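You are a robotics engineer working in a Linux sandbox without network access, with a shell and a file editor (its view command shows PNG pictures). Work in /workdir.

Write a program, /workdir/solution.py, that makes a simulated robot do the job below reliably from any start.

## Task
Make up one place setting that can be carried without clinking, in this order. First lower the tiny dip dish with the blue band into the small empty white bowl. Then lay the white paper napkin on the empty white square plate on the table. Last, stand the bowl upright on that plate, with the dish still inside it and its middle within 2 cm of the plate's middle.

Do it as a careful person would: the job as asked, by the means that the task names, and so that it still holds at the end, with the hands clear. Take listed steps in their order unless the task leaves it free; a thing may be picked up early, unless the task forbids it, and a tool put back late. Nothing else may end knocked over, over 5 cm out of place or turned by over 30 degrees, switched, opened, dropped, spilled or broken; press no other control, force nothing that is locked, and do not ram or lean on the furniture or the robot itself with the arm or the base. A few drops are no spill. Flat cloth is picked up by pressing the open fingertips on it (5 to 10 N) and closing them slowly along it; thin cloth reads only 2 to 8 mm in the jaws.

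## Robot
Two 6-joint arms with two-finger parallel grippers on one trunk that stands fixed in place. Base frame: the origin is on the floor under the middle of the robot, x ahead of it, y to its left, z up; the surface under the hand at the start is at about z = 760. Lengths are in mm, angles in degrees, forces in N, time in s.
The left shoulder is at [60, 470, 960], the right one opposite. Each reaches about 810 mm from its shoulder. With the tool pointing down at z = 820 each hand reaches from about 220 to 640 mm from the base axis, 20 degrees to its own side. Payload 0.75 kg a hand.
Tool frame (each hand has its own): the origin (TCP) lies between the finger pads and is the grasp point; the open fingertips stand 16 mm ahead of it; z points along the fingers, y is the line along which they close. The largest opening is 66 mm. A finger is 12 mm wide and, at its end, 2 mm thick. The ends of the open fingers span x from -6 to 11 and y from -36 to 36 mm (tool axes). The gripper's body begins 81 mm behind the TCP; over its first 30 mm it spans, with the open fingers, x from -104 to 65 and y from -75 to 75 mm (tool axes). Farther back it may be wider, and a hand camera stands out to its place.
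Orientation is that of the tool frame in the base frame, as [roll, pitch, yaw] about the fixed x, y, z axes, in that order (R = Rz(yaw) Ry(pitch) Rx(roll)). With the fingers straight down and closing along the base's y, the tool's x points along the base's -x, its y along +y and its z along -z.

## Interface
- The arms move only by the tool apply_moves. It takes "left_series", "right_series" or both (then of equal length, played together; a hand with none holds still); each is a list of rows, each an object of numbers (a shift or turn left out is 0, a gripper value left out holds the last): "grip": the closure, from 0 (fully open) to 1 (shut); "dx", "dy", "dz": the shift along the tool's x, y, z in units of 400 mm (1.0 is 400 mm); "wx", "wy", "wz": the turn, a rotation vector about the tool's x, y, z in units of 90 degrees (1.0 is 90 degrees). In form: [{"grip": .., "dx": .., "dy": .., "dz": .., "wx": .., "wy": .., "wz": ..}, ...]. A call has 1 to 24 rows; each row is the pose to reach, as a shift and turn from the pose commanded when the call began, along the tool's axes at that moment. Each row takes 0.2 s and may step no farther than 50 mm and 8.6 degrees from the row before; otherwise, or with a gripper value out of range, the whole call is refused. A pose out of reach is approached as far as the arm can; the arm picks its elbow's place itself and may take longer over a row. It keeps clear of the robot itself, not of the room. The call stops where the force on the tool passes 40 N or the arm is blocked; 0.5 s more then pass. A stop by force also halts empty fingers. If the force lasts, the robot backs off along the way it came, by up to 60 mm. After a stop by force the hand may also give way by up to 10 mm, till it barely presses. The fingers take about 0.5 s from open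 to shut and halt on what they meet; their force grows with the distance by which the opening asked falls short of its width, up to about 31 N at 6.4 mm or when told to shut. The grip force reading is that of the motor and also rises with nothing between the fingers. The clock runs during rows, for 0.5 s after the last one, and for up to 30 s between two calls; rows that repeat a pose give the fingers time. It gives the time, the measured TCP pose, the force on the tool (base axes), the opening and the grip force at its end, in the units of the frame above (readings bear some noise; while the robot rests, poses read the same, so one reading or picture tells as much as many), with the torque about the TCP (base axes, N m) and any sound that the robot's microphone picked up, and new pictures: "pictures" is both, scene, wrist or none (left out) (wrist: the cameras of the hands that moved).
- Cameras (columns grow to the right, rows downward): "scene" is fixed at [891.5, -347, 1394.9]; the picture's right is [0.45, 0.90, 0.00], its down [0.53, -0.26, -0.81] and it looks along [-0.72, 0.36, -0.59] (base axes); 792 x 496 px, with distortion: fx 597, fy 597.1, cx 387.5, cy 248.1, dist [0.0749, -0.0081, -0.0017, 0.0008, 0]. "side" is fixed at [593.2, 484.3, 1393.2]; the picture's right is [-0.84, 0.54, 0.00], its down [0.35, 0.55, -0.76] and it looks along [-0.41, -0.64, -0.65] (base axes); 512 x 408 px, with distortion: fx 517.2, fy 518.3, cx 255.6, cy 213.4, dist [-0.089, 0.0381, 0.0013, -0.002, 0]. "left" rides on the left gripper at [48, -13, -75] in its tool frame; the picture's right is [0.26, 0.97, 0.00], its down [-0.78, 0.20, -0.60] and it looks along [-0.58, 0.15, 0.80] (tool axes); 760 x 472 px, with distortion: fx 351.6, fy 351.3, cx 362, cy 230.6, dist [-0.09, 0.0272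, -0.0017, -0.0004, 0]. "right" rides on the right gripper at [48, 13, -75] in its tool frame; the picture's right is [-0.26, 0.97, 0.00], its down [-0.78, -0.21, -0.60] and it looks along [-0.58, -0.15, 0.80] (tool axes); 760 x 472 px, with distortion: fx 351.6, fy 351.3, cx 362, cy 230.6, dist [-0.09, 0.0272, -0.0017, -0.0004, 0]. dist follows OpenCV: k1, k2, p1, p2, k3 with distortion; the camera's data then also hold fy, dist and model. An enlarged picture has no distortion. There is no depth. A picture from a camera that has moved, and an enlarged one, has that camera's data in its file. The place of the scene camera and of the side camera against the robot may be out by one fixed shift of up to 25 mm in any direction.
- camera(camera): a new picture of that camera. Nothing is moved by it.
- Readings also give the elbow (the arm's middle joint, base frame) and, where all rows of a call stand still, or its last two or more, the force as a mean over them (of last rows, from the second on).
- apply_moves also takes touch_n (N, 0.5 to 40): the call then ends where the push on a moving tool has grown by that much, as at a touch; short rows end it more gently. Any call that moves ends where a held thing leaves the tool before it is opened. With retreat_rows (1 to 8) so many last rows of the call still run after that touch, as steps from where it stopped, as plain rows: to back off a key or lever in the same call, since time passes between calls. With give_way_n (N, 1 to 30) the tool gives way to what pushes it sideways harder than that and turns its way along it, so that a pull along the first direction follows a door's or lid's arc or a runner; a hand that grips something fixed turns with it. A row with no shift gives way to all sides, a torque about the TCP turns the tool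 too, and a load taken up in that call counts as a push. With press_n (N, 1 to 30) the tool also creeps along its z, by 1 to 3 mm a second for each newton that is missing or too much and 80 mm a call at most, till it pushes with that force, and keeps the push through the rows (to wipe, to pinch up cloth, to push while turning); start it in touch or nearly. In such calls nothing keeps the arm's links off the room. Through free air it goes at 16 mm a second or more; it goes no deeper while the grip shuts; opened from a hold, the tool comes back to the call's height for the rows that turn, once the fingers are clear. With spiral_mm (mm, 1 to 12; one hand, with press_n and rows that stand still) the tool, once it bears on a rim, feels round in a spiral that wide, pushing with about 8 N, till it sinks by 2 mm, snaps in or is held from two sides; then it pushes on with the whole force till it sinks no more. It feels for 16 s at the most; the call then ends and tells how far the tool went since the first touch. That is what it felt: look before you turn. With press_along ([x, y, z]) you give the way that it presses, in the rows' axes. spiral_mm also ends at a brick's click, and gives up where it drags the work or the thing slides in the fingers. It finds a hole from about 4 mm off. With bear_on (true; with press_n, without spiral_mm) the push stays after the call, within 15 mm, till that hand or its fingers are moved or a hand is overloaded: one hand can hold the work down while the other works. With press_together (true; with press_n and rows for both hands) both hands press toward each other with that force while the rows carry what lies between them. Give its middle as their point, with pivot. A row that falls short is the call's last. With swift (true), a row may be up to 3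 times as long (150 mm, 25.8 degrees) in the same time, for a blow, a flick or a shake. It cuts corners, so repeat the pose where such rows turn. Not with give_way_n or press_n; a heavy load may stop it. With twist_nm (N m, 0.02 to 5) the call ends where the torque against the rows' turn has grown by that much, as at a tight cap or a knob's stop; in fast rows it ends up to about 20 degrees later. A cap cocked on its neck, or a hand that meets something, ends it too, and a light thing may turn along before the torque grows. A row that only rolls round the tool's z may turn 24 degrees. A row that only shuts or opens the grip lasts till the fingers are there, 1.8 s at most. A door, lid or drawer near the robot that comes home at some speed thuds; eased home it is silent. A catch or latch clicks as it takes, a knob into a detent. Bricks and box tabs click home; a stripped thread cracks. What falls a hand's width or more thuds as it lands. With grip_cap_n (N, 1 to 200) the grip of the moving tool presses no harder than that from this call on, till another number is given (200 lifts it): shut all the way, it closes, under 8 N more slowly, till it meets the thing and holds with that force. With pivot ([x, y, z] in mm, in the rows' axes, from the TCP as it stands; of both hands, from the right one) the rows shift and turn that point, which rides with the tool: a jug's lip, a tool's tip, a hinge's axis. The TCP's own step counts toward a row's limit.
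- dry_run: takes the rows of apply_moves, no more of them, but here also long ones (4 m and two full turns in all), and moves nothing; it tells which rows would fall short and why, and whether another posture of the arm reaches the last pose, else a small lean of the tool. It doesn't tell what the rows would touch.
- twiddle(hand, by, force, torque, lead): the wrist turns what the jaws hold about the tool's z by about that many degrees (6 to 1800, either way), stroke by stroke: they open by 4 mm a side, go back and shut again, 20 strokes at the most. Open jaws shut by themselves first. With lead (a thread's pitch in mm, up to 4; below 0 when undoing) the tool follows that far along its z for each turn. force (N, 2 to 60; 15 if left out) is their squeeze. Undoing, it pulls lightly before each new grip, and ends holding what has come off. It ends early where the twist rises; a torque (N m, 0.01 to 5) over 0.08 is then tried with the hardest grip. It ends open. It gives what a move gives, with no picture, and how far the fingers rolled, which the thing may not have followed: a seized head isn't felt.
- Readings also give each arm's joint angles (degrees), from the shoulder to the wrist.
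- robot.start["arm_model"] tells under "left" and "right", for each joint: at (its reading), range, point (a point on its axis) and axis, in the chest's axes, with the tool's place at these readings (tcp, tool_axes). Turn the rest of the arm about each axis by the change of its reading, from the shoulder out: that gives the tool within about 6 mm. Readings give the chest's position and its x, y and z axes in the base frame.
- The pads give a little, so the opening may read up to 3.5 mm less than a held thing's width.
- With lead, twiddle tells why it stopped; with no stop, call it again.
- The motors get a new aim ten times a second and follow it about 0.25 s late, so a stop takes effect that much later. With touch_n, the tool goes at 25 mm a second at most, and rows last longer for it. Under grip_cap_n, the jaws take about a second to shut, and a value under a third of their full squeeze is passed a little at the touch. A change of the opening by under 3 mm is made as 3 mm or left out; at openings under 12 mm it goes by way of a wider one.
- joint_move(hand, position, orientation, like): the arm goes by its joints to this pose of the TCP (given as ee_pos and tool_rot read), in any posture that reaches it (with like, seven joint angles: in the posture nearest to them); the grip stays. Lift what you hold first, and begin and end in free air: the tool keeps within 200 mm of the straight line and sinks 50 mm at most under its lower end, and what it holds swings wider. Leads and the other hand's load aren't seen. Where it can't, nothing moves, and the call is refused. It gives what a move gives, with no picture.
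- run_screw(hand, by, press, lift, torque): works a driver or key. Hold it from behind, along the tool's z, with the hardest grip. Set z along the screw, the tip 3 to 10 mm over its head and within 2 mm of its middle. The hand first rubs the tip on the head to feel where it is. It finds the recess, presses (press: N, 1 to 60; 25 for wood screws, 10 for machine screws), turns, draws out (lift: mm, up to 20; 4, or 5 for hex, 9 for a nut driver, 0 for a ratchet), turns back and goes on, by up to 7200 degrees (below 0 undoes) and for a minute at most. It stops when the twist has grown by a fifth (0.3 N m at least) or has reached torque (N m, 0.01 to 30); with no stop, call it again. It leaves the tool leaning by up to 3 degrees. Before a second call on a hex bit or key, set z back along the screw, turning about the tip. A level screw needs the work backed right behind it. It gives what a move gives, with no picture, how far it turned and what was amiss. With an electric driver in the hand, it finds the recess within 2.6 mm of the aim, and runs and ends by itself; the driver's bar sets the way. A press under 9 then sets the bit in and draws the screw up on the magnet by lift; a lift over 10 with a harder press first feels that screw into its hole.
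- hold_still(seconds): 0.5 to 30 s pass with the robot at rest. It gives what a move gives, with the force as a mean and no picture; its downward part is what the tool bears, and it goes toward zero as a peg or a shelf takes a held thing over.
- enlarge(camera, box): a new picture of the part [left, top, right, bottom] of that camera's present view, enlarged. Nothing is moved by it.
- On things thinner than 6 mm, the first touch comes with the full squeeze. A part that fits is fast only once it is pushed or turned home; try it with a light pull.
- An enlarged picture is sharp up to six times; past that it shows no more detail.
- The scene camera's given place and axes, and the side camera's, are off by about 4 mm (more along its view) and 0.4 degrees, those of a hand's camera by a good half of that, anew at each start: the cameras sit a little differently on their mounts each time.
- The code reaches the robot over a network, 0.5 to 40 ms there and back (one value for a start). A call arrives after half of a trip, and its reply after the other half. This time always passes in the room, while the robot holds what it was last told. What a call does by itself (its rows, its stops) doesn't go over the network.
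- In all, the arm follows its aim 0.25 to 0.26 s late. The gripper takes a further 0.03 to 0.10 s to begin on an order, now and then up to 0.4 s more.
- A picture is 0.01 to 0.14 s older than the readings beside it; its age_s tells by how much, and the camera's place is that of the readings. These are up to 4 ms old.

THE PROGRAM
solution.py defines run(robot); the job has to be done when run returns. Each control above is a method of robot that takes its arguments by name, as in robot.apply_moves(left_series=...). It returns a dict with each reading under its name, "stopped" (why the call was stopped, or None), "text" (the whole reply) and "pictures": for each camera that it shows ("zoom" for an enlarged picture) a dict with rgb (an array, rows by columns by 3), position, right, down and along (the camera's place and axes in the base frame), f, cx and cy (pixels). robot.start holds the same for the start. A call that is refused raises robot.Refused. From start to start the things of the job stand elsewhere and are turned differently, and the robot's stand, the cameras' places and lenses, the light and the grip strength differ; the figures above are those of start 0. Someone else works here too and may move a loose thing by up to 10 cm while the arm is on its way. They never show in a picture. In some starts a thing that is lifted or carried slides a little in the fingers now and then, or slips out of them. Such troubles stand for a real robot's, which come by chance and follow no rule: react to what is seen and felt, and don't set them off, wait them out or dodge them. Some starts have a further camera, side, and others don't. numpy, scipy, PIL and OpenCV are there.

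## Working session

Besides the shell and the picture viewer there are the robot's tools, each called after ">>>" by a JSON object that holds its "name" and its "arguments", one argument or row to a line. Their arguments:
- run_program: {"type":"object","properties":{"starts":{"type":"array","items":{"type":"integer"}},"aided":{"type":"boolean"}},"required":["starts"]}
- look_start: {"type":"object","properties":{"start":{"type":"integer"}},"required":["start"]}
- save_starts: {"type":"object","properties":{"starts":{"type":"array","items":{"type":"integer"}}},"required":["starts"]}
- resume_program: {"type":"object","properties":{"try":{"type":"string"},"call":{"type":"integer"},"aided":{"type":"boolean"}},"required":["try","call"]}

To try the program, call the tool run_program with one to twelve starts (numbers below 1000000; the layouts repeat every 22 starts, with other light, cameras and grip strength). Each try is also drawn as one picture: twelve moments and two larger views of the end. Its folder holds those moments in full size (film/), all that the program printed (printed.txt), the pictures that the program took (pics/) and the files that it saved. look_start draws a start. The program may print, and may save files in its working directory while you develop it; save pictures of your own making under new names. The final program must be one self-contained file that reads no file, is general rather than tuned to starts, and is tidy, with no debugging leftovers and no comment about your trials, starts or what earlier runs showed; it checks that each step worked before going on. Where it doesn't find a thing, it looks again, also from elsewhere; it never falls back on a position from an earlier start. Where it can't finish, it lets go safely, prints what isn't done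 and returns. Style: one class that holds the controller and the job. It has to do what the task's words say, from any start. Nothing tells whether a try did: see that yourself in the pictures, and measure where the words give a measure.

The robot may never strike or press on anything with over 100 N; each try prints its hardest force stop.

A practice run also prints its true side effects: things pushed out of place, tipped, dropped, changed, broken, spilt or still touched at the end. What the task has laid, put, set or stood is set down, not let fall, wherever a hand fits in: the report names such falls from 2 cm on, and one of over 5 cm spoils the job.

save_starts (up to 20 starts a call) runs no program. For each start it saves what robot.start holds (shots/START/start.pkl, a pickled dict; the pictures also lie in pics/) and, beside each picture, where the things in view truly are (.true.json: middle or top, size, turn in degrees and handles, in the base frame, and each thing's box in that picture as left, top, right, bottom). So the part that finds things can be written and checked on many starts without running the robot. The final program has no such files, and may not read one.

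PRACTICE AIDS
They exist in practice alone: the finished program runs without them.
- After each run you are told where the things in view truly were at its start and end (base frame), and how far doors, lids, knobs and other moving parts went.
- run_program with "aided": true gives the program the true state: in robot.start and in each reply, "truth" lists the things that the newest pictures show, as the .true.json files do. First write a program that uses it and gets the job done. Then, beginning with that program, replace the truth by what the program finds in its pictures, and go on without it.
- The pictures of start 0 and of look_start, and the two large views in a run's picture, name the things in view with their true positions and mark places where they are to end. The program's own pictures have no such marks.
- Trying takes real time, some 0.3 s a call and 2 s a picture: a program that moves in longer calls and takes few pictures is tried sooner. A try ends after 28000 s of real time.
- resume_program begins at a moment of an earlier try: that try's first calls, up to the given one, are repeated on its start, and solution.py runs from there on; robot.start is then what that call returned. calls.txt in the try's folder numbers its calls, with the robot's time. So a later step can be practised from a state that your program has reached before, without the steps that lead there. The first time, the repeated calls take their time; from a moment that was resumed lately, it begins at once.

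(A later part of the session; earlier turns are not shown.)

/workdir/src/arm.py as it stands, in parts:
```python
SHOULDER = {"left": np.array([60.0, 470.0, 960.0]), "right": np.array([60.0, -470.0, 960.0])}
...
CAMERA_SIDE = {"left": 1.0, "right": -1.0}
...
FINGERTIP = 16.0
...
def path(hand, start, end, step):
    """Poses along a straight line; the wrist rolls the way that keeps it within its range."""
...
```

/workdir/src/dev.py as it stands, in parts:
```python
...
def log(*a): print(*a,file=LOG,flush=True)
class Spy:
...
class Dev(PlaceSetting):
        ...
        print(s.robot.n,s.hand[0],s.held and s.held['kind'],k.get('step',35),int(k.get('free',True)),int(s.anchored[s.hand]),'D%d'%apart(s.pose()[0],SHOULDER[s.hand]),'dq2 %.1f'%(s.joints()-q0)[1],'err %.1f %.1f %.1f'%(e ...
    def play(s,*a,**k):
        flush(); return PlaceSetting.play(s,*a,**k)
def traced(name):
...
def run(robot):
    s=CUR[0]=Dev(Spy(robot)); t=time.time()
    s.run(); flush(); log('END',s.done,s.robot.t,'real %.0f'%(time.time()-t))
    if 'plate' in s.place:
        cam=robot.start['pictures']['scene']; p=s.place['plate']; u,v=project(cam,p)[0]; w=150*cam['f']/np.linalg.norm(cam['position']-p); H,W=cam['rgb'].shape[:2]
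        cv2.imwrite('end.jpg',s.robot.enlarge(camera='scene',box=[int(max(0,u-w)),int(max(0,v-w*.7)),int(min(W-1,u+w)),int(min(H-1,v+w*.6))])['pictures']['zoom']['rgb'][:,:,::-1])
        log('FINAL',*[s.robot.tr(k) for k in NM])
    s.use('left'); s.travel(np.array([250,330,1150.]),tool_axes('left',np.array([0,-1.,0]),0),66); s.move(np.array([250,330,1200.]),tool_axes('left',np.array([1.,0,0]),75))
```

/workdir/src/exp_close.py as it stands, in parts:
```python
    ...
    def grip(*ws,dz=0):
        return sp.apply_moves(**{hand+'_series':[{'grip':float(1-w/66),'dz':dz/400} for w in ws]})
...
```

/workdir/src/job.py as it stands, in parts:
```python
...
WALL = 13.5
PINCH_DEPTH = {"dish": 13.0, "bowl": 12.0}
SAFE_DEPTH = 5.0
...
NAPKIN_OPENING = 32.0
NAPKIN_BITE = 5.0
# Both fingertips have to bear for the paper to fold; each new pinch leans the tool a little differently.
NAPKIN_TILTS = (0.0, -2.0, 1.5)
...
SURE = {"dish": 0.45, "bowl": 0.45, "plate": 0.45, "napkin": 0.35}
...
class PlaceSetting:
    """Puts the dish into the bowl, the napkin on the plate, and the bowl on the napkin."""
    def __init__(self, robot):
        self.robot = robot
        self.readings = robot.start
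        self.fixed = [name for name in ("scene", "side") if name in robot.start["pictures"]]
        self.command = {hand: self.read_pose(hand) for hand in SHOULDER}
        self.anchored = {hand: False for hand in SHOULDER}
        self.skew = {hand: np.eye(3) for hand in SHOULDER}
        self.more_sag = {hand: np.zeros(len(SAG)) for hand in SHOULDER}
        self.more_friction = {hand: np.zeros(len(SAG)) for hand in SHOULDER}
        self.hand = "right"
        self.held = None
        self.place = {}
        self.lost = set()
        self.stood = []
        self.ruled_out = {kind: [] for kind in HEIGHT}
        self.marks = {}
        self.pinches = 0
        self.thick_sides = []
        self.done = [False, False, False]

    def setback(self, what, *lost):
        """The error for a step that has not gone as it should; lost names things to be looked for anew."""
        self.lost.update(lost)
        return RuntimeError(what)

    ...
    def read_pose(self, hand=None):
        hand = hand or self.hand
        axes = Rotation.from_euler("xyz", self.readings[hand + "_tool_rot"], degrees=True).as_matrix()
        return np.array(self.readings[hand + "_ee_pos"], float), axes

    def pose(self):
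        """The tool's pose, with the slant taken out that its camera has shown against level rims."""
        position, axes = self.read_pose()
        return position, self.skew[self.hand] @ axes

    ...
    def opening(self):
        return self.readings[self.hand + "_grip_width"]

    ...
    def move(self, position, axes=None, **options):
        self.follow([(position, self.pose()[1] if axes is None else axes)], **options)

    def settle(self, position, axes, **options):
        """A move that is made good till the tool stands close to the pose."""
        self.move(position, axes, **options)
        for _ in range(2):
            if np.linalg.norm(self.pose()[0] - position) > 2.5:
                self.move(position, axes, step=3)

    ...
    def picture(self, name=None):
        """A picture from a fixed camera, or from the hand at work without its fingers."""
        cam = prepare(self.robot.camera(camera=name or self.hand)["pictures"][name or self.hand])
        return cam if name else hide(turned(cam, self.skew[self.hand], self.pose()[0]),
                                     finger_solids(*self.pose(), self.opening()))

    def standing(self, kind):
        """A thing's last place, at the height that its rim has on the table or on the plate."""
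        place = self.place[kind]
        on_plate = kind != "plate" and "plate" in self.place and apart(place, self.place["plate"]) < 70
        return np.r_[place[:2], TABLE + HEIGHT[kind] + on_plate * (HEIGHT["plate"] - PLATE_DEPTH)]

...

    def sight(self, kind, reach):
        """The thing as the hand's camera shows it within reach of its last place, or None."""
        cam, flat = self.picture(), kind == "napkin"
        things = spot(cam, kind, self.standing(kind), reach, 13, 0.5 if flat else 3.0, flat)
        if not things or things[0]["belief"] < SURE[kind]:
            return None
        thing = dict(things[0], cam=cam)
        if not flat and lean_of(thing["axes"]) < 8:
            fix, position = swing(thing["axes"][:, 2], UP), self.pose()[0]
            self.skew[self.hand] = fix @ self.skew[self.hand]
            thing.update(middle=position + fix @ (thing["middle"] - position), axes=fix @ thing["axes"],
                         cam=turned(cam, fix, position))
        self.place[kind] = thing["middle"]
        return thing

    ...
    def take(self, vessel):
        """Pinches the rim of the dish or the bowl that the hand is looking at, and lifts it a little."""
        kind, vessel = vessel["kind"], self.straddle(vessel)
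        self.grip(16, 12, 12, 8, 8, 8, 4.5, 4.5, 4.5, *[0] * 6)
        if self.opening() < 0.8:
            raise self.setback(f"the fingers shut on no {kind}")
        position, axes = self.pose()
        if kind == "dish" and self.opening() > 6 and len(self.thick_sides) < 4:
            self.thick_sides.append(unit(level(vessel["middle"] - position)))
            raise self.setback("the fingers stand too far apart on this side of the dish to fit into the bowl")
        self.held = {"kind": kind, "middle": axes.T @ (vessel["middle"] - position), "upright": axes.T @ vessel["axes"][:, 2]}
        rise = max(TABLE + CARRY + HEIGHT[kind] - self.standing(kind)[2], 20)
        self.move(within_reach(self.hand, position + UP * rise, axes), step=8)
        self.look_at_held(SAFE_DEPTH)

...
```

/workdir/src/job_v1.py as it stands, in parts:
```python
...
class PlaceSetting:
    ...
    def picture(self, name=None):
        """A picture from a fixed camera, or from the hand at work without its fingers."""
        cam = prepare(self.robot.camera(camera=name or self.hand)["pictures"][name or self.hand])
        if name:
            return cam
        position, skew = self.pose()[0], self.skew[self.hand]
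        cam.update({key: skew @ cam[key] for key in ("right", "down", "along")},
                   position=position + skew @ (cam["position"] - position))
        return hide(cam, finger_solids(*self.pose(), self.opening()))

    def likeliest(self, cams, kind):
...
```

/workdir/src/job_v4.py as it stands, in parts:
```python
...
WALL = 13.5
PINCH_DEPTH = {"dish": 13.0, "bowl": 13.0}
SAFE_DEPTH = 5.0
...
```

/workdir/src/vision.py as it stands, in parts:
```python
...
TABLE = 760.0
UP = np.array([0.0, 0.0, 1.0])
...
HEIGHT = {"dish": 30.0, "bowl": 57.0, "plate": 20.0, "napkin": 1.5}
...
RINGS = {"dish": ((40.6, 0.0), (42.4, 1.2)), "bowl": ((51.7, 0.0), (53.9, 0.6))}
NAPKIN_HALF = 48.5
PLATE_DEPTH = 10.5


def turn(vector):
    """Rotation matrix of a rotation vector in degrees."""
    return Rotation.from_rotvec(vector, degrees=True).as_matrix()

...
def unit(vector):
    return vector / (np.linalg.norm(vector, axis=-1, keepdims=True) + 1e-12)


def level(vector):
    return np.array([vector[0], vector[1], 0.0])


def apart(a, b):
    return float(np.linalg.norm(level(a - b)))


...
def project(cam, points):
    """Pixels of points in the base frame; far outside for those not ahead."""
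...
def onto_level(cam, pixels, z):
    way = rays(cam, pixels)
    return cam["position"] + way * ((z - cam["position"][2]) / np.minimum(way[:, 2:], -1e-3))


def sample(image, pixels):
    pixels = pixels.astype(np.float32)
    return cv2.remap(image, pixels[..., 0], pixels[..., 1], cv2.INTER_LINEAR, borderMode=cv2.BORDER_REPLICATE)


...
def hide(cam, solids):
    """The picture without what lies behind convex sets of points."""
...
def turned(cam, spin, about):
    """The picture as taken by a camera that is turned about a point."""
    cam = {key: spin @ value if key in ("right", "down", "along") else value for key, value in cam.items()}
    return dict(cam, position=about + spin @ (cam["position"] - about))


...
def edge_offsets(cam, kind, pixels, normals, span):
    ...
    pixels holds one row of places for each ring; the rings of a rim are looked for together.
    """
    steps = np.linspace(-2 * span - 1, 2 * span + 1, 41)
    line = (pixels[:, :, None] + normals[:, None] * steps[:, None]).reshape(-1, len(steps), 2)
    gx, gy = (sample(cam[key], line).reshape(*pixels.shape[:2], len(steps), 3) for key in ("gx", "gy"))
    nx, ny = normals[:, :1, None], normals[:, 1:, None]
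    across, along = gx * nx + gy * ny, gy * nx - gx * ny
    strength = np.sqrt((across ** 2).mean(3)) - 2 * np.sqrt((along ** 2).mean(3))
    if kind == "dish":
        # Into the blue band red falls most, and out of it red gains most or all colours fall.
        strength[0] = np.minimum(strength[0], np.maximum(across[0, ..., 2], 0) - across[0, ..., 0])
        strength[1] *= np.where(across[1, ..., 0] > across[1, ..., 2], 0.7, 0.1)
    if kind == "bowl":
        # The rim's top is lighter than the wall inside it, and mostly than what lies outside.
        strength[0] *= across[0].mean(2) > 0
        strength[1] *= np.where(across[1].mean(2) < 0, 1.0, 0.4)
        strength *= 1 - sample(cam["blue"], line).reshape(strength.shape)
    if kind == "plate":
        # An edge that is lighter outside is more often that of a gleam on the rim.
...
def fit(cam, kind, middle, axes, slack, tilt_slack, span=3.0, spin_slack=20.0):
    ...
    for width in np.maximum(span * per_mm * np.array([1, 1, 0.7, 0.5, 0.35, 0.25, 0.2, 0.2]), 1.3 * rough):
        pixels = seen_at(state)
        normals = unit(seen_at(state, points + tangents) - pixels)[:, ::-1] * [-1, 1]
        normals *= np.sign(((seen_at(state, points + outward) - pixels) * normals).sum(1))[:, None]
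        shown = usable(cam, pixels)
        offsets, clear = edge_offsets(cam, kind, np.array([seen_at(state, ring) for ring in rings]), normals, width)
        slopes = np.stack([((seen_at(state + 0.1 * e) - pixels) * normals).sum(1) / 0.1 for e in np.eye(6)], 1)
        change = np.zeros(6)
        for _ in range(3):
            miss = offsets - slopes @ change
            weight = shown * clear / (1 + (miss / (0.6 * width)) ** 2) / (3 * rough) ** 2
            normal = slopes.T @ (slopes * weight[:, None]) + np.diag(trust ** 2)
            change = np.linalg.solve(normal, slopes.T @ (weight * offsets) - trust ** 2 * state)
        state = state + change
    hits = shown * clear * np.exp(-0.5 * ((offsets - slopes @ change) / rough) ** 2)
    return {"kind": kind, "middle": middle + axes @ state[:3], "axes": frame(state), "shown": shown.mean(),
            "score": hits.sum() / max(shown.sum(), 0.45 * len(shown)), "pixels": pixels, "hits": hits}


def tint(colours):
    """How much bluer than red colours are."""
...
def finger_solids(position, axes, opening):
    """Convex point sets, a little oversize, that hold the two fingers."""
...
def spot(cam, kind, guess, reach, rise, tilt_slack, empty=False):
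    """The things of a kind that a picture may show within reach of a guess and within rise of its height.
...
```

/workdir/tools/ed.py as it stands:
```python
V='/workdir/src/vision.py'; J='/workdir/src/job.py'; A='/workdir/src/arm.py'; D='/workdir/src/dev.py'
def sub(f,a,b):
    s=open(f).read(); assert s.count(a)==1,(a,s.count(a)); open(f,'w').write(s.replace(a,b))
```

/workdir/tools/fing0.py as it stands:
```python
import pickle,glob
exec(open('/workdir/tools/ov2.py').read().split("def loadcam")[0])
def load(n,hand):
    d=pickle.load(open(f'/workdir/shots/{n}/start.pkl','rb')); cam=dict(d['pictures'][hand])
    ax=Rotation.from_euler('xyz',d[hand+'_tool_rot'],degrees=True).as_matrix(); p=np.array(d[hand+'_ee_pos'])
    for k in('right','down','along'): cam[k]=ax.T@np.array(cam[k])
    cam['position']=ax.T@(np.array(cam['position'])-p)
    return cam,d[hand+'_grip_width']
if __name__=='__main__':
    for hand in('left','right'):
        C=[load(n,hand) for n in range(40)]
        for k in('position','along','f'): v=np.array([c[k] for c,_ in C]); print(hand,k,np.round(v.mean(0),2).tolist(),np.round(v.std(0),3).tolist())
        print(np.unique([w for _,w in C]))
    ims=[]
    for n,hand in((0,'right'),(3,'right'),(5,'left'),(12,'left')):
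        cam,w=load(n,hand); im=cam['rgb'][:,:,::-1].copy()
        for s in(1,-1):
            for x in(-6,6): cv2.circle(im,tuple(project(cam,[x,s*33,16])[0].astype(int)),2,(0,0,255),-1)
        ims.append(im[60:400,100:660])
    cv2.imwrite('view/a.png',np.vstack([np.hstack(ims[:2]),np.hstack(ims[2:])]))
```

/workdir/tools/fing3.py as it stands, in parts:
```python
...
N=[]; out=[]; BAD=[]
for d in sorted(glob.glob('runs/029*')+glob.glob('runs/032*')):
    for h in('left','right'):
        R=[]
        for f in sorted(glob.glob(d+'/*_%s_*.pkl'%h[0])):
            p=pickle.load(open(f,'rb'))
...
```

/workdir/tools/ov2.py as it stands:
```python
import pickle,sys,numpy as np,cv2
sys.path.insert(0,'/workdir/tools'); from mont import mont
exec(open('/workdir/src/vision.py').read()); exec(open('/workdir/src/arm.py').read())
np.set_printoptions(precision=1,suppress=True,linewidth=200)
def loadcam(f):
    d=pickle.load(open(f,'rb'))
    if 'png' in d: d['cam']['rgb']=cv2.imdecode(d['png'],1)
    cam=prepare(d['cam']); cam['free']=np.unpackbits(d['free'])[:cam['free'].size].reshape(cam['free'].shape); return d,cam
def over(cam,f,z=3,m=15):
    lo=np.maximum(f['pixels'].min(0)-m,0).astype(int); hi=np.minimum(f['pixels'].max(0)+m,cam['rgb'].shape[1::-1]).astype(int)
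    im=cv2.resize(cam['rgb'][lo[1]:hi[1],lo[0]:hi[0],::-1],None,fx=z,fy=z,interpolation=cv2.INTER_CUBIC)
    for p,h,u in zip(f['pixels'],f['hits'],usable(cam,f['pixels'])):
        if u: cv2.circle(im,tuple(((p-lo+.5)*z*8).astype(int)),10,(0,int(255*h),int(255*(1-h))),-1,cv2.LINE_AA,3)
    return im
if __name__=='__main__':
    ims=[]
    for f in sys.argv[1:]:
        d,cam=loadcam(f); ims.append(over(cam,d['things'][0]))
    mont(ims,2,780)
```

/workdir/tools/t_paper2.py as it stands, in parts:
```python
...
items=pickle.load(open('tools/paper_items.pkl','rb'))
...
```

View /workdir/view/a.png

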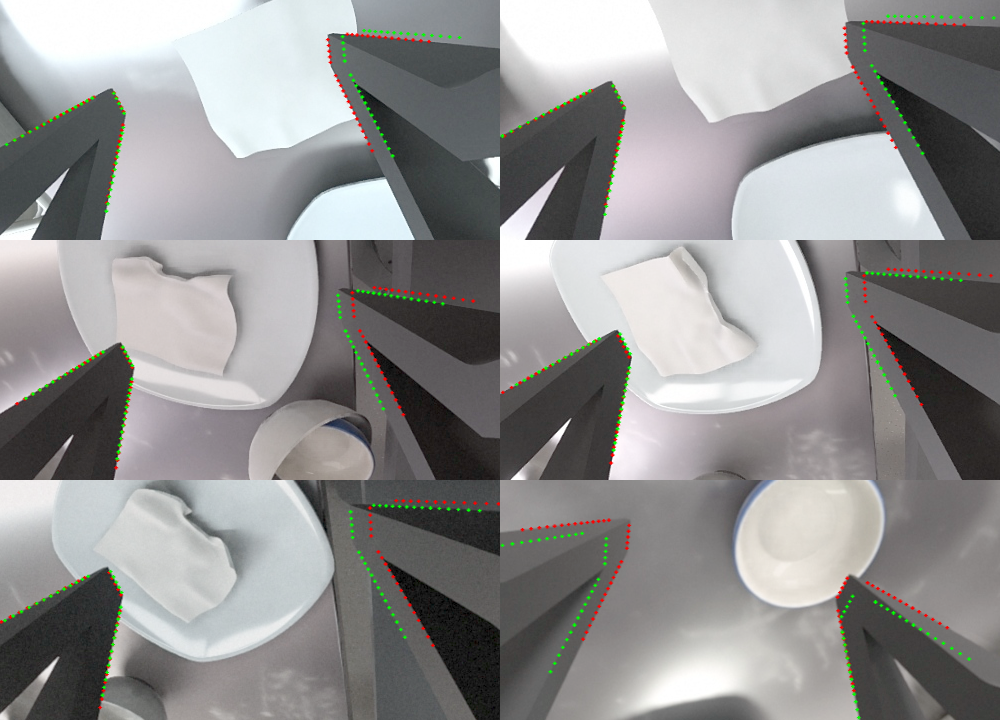

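```bash
cd /workdir && cat > tools/fing4.py <<'E'
import sys,re; sys.path.insert(0,'/workdir/tools')
from fing0 import *
import os
if not os.path.exists('/tmp/fing_set.pkl'):
    SET=[]
    for d in sorted(glob.glob('runs/029*')+glob.glob('runs/032*')):
        for h in('left','right'):
            R=[]; last=0
            for f in sorted(glob.glob(d+'/*_%s_*.pkl'%h[0])):
                p=pickle.load(open(f,'rb'))
                if p['opening']>65 and len(R)<6 and p['png'].size!=last: last=p['png'].size; R.append(p['png'])
            n=int(d.split('start')[1])
            if n<40 and R: SET.append((n,h,R))
    pickle.dump(SET,open('/tmp/fing_set.pkl','wb'))
SET=pickle.load(open('/tmp/fing_set.pkl','rb'))
def nom(n,h):
    cam,_=load(n,h); cam['position']=np.array([47.7,-12.7 if h=='left' else 12.7,-75.3]); return cam
E3=[((-10.2,34.4,-20),(0.75,31.5,11.3),14),((0.75,31.5,11.3),(9.7,31.5,11.3),5),((9.7,34.3,11.3),(16.2,47.2,-20),14)]
def edges(E):
    P=np.vstack([np.linspace(a,b,k+4)[2:-2] for a,b,k in E]); T=np.vstack([np.tile(unit(np.subtract(b,a)),(k,1)) for a,b,k in E]); M=np.array([1,-1,1])
    return np.vstack([P,P*M]),np.vstack([T,-T*M])
def normals(cam,P,T): return unit(project(cam,P+T)-project(cam,P))[:,::-1]*[1,-1]
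def search(cam,g,E,prior,neg):
    P,T=edges(E); N=normals(cam,P,T); best=np.zeros(3)
    G=np.stack(np.meshgrid(*[np.arange(-7,8.)]*3),-1).reshape(-1,3)
    for step,b in((1.0,2),(0.25,1)):
        im=np.log(cv2.GaussianBlur(g,(0,0),b)+20)
        S=best+G*step; px=project(cam,(P[None]-S[:,None]).reshape(-1,3)).reshape(len(S),-1,2)
        c=sample(im,px+N*b)-sample(im,px-N*b); c=np.maximum(c,-neg*c); sc=(c/(c+0.3)).mean(1)-prior*(S**2).sum(1); best=S[sc.argmax()]
    return best,sc.max()
if __name__=='__main__':
    ref={(n,h):search(nom(n,h),nom(n,h)['rgb'].astype(np.float32).mean(2),E3,0,0)[0] for n,h,_ in SET}
    # profile across the back edge, on the plane of the inner face
    prof=[]
    for n,h,R in SET:
        cam=nom(n,h)
        for png in R:
            g=np.log(cv2.GaussianBlur(cv2.imdecode(png,1).astype(np.float32).mean(2),(0,0),1)+20)
            for s in(1,-1):
                X=np.arange(-14,12,.25); prof.append([np.gradient(sample(g,project(cam,np.c_[X,0*X+s*y,0*X+z]-ref[n,h])[None])[0]) for z,y in((0,32.5),(-5,33),(-10,33.5),(-20,34.4))])
    prof=np.array(prof)
    for s in(0,1):
      for k in range(4):
        p=prof[s::2,k].mean(0); print([(X[i],round(float(p[i]),3)) for i in range(1,len(X)-1) if p[i]<-0.005 and p[i]<p[i-1] and p[i]<p[i+1]],end=' | ')
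      print()
    pickle.dump(ref,open('/tmp/fing_ref.pkl','wb'))
E
python3 tools/fing4.py | sed 's/np.float64//g'
```

```text
[((-3.25), -0.073)] | [((-5.0), -0.079), ((3.0), -0.007)] | [((-6.75), -0.083), ((3.0), -0.1)] | [((-10.25), -0.081), ((-0.25), -0.076)] | 
[((-3.0), -0.148)] | [((-4.75), -0.162)] | [((-6.75), -0.164), ((2.75), -0.044)] | [((-10.0), -0.191), ((-0.25), -0.006), ((7.5), -0.011)] | 
```

```bash
cd /workdir && cat > tools/fing5.py <<'E'
import sys; sys.path.insert(0,'/workdir/tools')
from fing4 import *
from multiprocessing import Pool
ref=pickle.load(open('/tmp/fing_ref.pkl','rb'))
E4=E3+[((-1.9,34.9,-25),(3.9,33.3,-7),12)]
def one(a):
    E,prior,neg=a; err=[]
    for n,h,R in SET:
        cam=nom(n,h)
        for png in R: err.append(np.linalg.norm(search(cam,cv2.imdecode(png,1).astype(np.float32).mean(2),E,prior,neg)[0]-ref[n,h]))
    st=[search(nom(n,h),nom(n,h)['rgb'].astype(np.float32).mean(2),E,prior,neg)[0] for n in range(40) for h in('left','right')]
    err=np.array(err); return len(E),prior,neg,len(err),int((err>2).sum()),round(float(np.median(err)),2),np.array(st)
if __name__=='__main__':
    R=Pool(4).map(one,[(E3,0,0),(E4,0,0),(E4,0.001,0),(E4,0.001,0.5),(E4,0.001,1),(E4,0.002,1)])
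    for r in R: print(r[:6],'start pictures: max diff',np.abs(r[6]-R[3][6]).max(0),'range',r[6].min(0),r[6].max(0))
E
OMP_NUM_THREADS=1 python3 tools/fing5.py
```

```text
(3, 0, 0, 108, 12, 0.35) start pictures: max diff [0.2 0.2 0.8] range [-5.  -4.  -6.5] [4.8 4.2 3.5]
(4, 0, 0, 108, 3, 0.35) start pictures: max diff [0.2 0.2 0.5] range [-4.8 -4.  -7. ] [5.  4.2 2.8]
(4, 0.001, 0, 108, 3, 0.35) start pictures: max diff [0.  0.2 0.2] range [-4.8 -4.  -7. ] [5.  4.2 2.8]
(4, 0.001, 0.5, 108, 0, 0.35) start pictures: max diff [0. 0. 0.] range [-4.8 -4.  -7. ] [5.  4.2 2.8]
(4, 0.001, 1, 108, 0, 0.35) start pictures: max diff [0. 0. 0.] range [-4.8 -4.  -7. ] [5.  4.2 2.8]
(4, 0.002, 1, 108, 0, 0.25) start pictures: max diff [0.2 0.2 0.8] range [-4.8 -4.  -6.2] [5.  4.2 2.8]
```

```bash
cd /workdir && cat > tools/tdstat.py <<'E'
import sys,glob,re,numpy as np
rows=[]
for d in sorted(sum([glob.glob(a) for a in sys.argv[1:]],[])):
    try: L=open(d+'/log.txt').read().split('\n')
    except OSError: continue
    pz=nz=None; innap=False
    for l in L:
        m=re.match(r'\s*\d+_[lr]_(plate|napkin) .*?\[([^\]]*)\]',l)
        if m:
            z=float(m.group(2).split()[2])
            if m.group(1)=='plate': pz=z
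            else: nz=z
        if '] ' in l and l.startswith('['): innap='take_napkin' in l
        if 'touch_down' in l and innap: rows.append((nz+4+float(l.split()[1]),nz,pz-20))
r=np.array(rows); print(len(r),'touch',r[:,0].mean().round(1),r[:,0].std().round(1),r[:,0].min().round(),r[:,0].max().round())
for k,n in((1,'napkin'),(2,'plate')): e=r[:,0]-r[:,k]; print(n,e.mean().round(1),e.std().round(1),e.min().round(),e.max().round())
E
python3 tools/tdstat.py 'runs/029*' 'runs/032*' 'runs/026*'
```

```text
24 touch 762.2 3.0 760.0 773.0
napkin 5.1 5.2 -3.0 17.0
plate 2.8 4.4 -6.0 11.0
```

```bash
cd /workdir && cat > /tmp/e.py <<'E'
exec(open('/workdir/tools/ed.py').read())
sub(V,'''PLATE_DEPTH = 10.5
''','''PLATE_DEPTH = 10.5
# A finger's edges as the hand's camera shows them: both ends in tool axes, y from the opening's side, and a count of points.
FINGER_EDGES = (((-10.2, 1.4, -20), (0.8, -1.5, 11.3), 14), ((0.8, -1.5, 11.3), (9.7, -1.5, 11.3), 5),
                ((9.7, 1.3, 11.3), (16.2, 14.2, -20), 14), ((-1.9, 1.9, -25), (3.9, 0.3, -7), 12))
CAMERA_AXES = ("right", "down", "along")
''')
sub(V,'''    cam = {key: spin @ value if key in ("right", "down", "along") else value for key, value in cam.items()}
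    return dict(cam, position=about + spin @ (cam["position"] - about))
''','''    return dict(cam, position=about + spin @ (cam["position"] - about), **{key: spin @ cam[key] for key in CAMERA_AXES})


def mount(cam, position, axes, opening):
    """A hand camera's place and axes in its tool's axes: the place from which the fingers look as they do."""
    cam = turned(dict(cam, position=cam["position"] - position), axes.T, np.zeros(3))
    lines = [(np.linspace(first, last, count + 4) + [0, opening / 2, 0]) * [1, side, 1]
             for first, last, count in FINGER_EDGES for side in (1, -1)]
    points, ahead = (np.vstack([line[part] for line in lines]) for part in (slice(2, -2), slice(3, -1)))
    normals = unit(project(cam, ahead) - project(cam, points))[:, ::-1] * [1, -1]
    grid, best = np.stack(np.meshgrid(*[np.arange(-8.0, 9.0)] * 3), -1).reshape(-1, 3), np.zeros(3)
    for step, blur in ((1.0, 2), (0.25, 1)):
        image = np.log(cv2.GaussianBlur(cam["rgb"].astype(np.float32).mean(2), (0, 0), blur) + 20)
        shifts = best + grid * step
        pixels = project(cam, (points - shifts[:, None]).reshape(-1, 3)).reshape(len(shifts), -1, 2)
        contrast = np.abs(sample(image, pixels + normals * blur) - sample(image, pixels - normals * blur))
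        best = shifts[np.argmax((contrast / (contrast + 0.3)).mean(1) - (shifts ** 2).sum(1) / 1000)]
    return dict({key: cam[key] for key in CAMERA_AXES}, position=cam["position"] + best)
''')
sub(J,'''        self.anchored = {hand: False for hand in SHOULDER}
''','''        self.mount = {hand: mount(robot.start["pictures"][hand], *self.read_pose(hand), robot.start[hand + "_grip_width"])
                      for hand in SHOULDER}
        self.anchored = {hand: False for hand in SHOULDER}
''')
sub(J,'''        return cam if name else hide(turned(cam, self.skew[self.hand], self.pose()[0]),
                                     finger_solids(*self.pose(), self.opening()))
''','''        if name:
            return cam
        position, axes = self.pose()
        cam.update({key: axes @ value for key, value in self.mount[self.hand].items()})
        cam["position"] += position
        return hide(cam, finger_solids(position, axes, self.opening()))
''')
sub(J,'''        self.thick_sides = []
''','')
sub(J,'''            if kind == "dish":
                cost += sum(60 * max(heading @ side - 0.5, 0) for side in self.thick_sides)
''','')
sub(J,'''        self.grip(16, 12, 12, 8, 8, 8, 4.5, 4.5, 4.5, *[0] * 6)
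        if self.opening() < 0.8:
            raise self.setback(f"the fingers shut on no {kind}")
        position, axes = self.pose()
        if kind == "dish" and self.opening() > 6 and len(self.thick_sides) < 4:
            self.thick_sides.append(unit(level(vessel["middle"] - position)))
            raise self.setback("the fingers stand too far apart on this side of the dish to fit into the bowl")
''','''        for attempt in range(4):
            if attempt:
                # Too deep a pinch catches the dish's wall where it turns inwards, and is too wide to fit into the bowl.
                self.grip(12, 16, 16)
                self.move(self.pose()[0] - self.pose()[1][:, 2] * 3, step=2, free=False)
            self.grip(16, 12, 12, 8, 8, 8, 4.5, 4.5, 4.5, *[0] * 6)
            if kind == "bowl" or self.opening() < 6:
                break
        if self.opening() < 0.8:
            raise self.setback(f"the fingers shut on no {kind}")
        position, axes = self.pose()
''')
sub(J,'PINCH_DEPTH = {"dish": 13.0, "bowl": 12.0}','PINCH_DEPTH = {"dish": 13.0, "bowl": 13.0}')
sub(J,'''        for _ in range(3):
            edge = napkin["middle"] - heading * (NAPKIN_HALF - NAPKIN_BITE)
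            self.move(edge + UP * (FINGERTIP + 48), axes, opening=NAPKIN_OPENING, step=15)
            closer = [thing for thing in spot(self.picture(), "napkin", napkin["middle"], 40, 8, 0.5) if thing["score"] > 0.5]
            if not closer:
                raise self.setback("the napkin is gone from under the fingers")
            shift, napkin = closer[0]["middle"] - napkin["middle"], closer[0]
            if np.linalg.norm(level(shift)) < 15:
                break
        tips = edge + shift + UP * FINGERTIP
        self.settle(tips + UP * 26, axes, step=8)
''','''        tips = napkin_edge(napkin, heading) + UP * FINGERTIP
        for _ in range(3):
            self.move(tips + UP * 48, axes, opening=NAPKIN_OPENING, step=15)
            napkin = self.sight("napkin", 40, 0.25)
            if napkin is None:
                raise self.setback("the napkin is gone from under the fingers")
            before, tips = tips, napkin_edge(napkin, heading) + UP * FINGERTIP
            if apart(before, tips) < 15:
                break
        self.settle(tips + UP * 26, axes, step=8)
''')
sub(J,'''    def sight(self, kind, reach):''','''    def sight(self, kind, reach, sure=None):''')
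sub(J,'''things[0]["belief"] < SURE[kind]:
            return None''','''things[0]["belief"] < (sure or SURE[kind]):
            return None''')
sub(J,'''NAPKIN_BITE = 5.0
''','')
sub(V,'''NAPKIN_HALF = 48.5
''','''NAPKIN_HALF = 48.5
NAPKIN_BITE = 5.0
''')
s=open(V).read()+'''

def napkin_edge(napkin, heading):
    """The place on the table just within the edge of a napkin that a heading meets first."""
    cam, edge = napkin["cam"], napkin["middle"] - heading * (NAPKIN_HALF - NAPKIN_BITE)
    # A creased napkin is smaller, and so seems to lie farther down the line of sight than it can.
    return np.r_[onto_level(cam, project(cam, edge), max(edge[2], TABLE - 7))[0, :2], TABLE]
'''
open(V,'w').write(s)
sub(D,'''    s=CUR[0]=Dev(Spy(robot)); t=time.time()
''','''    s=CUR[0]=Dev(Spy(robot)); t=time.time(); log('MOUNT',{h:m['position']-[47.7,-12.7*CAMERA_SIDE[h],-75.3] for h,m in s.mount.items()})
''')
sub(D,'''    def play(s,*a,**k):
''','''    def grip(s,*a,**k):
        PlaceSetting.grip(s,*a,**k)
        if a[0]==16 and s.opening()>6: log('!!!! SETBACK thick %.1f'%s.opening())
    def play(s,*a,**k):
''')
E
python3 /tmp/e.py; tools/mk; python3 - <<'E'
import pickle,time,numpy as np
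exec(open('/workdir/src/vision.py').read())
ref=pickle.load(open('/tmp/fing_ref.pkl','rb'))
for (n,h),r in list(ref.items())[:5]:
    d=pickle.load(open(f'/workdir/shots/{n}/start.pkl','rb')); t=time.time()
    m=mount(d['pictures'][h],np.array(d[h+'_ee_pos']),Rotation.from_euler('xyz',d[h+'_tool_rot'],degrees=True).as_matrix(),66)
    print(n,h,(m['position']-[47.7,-12.7 if h=='left' else 12.7,-75.3]).round(1),r,round(time.time()-t,2))
E
```

```text
1 left [ 0.5  1.4 -0.7] [ 0.5   1.25 -0.5 ] 0.1
1 right [ 0.9 -1.2 -2.2] [ 0.75 -1.25 -2.  ] 0.05
12 left [-0.5 -0.2 -1. ] [-0.75  0.    0.  ] 0.05
12 right [ 2.7 -4.  -0.8] [ 2.75 -4.   -0.75] 0.05
14 right [-1.4 -0.1  1.3] [-1.5  0.   1.5] 0.05
```

```bash
cd /workdir && cat > /tmp/e.py <<'E'
exec(open('/workdir/tools/ed.py').read())
sub(V,'''def napkin_edge(napkin, heading):
    """The place on the table just within the edge of a napkin that a heading meets first."""''','''def napkin_edge(napkin, heading, floor):
    """The place just within that edge of a napkin which a heading meets first; floor is the height of what it lies on."""''')
sub(V,'max(edge[2], TABLE - 7))[0, :2], TABLE]','max(edge[2], floor - 7))[0, :2], floor]')
sub(J,'''        tips = napkin_edge(napkin, heading) + UP * FINGERTIP
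''','''        floor = self.standing("napkin")[2] - HEIGHT["napkin"]
        tips = napkin_edge(napkin, heading, floor) + UP * FINGERTIP
''')
sub(J,'tips, napkin_edge(napkin, heading) +','tips, napkin_edge(napkin, heading, floor) +')
E
python3 /tmp/e.py; tools/mk
```

```text
(no output)
```

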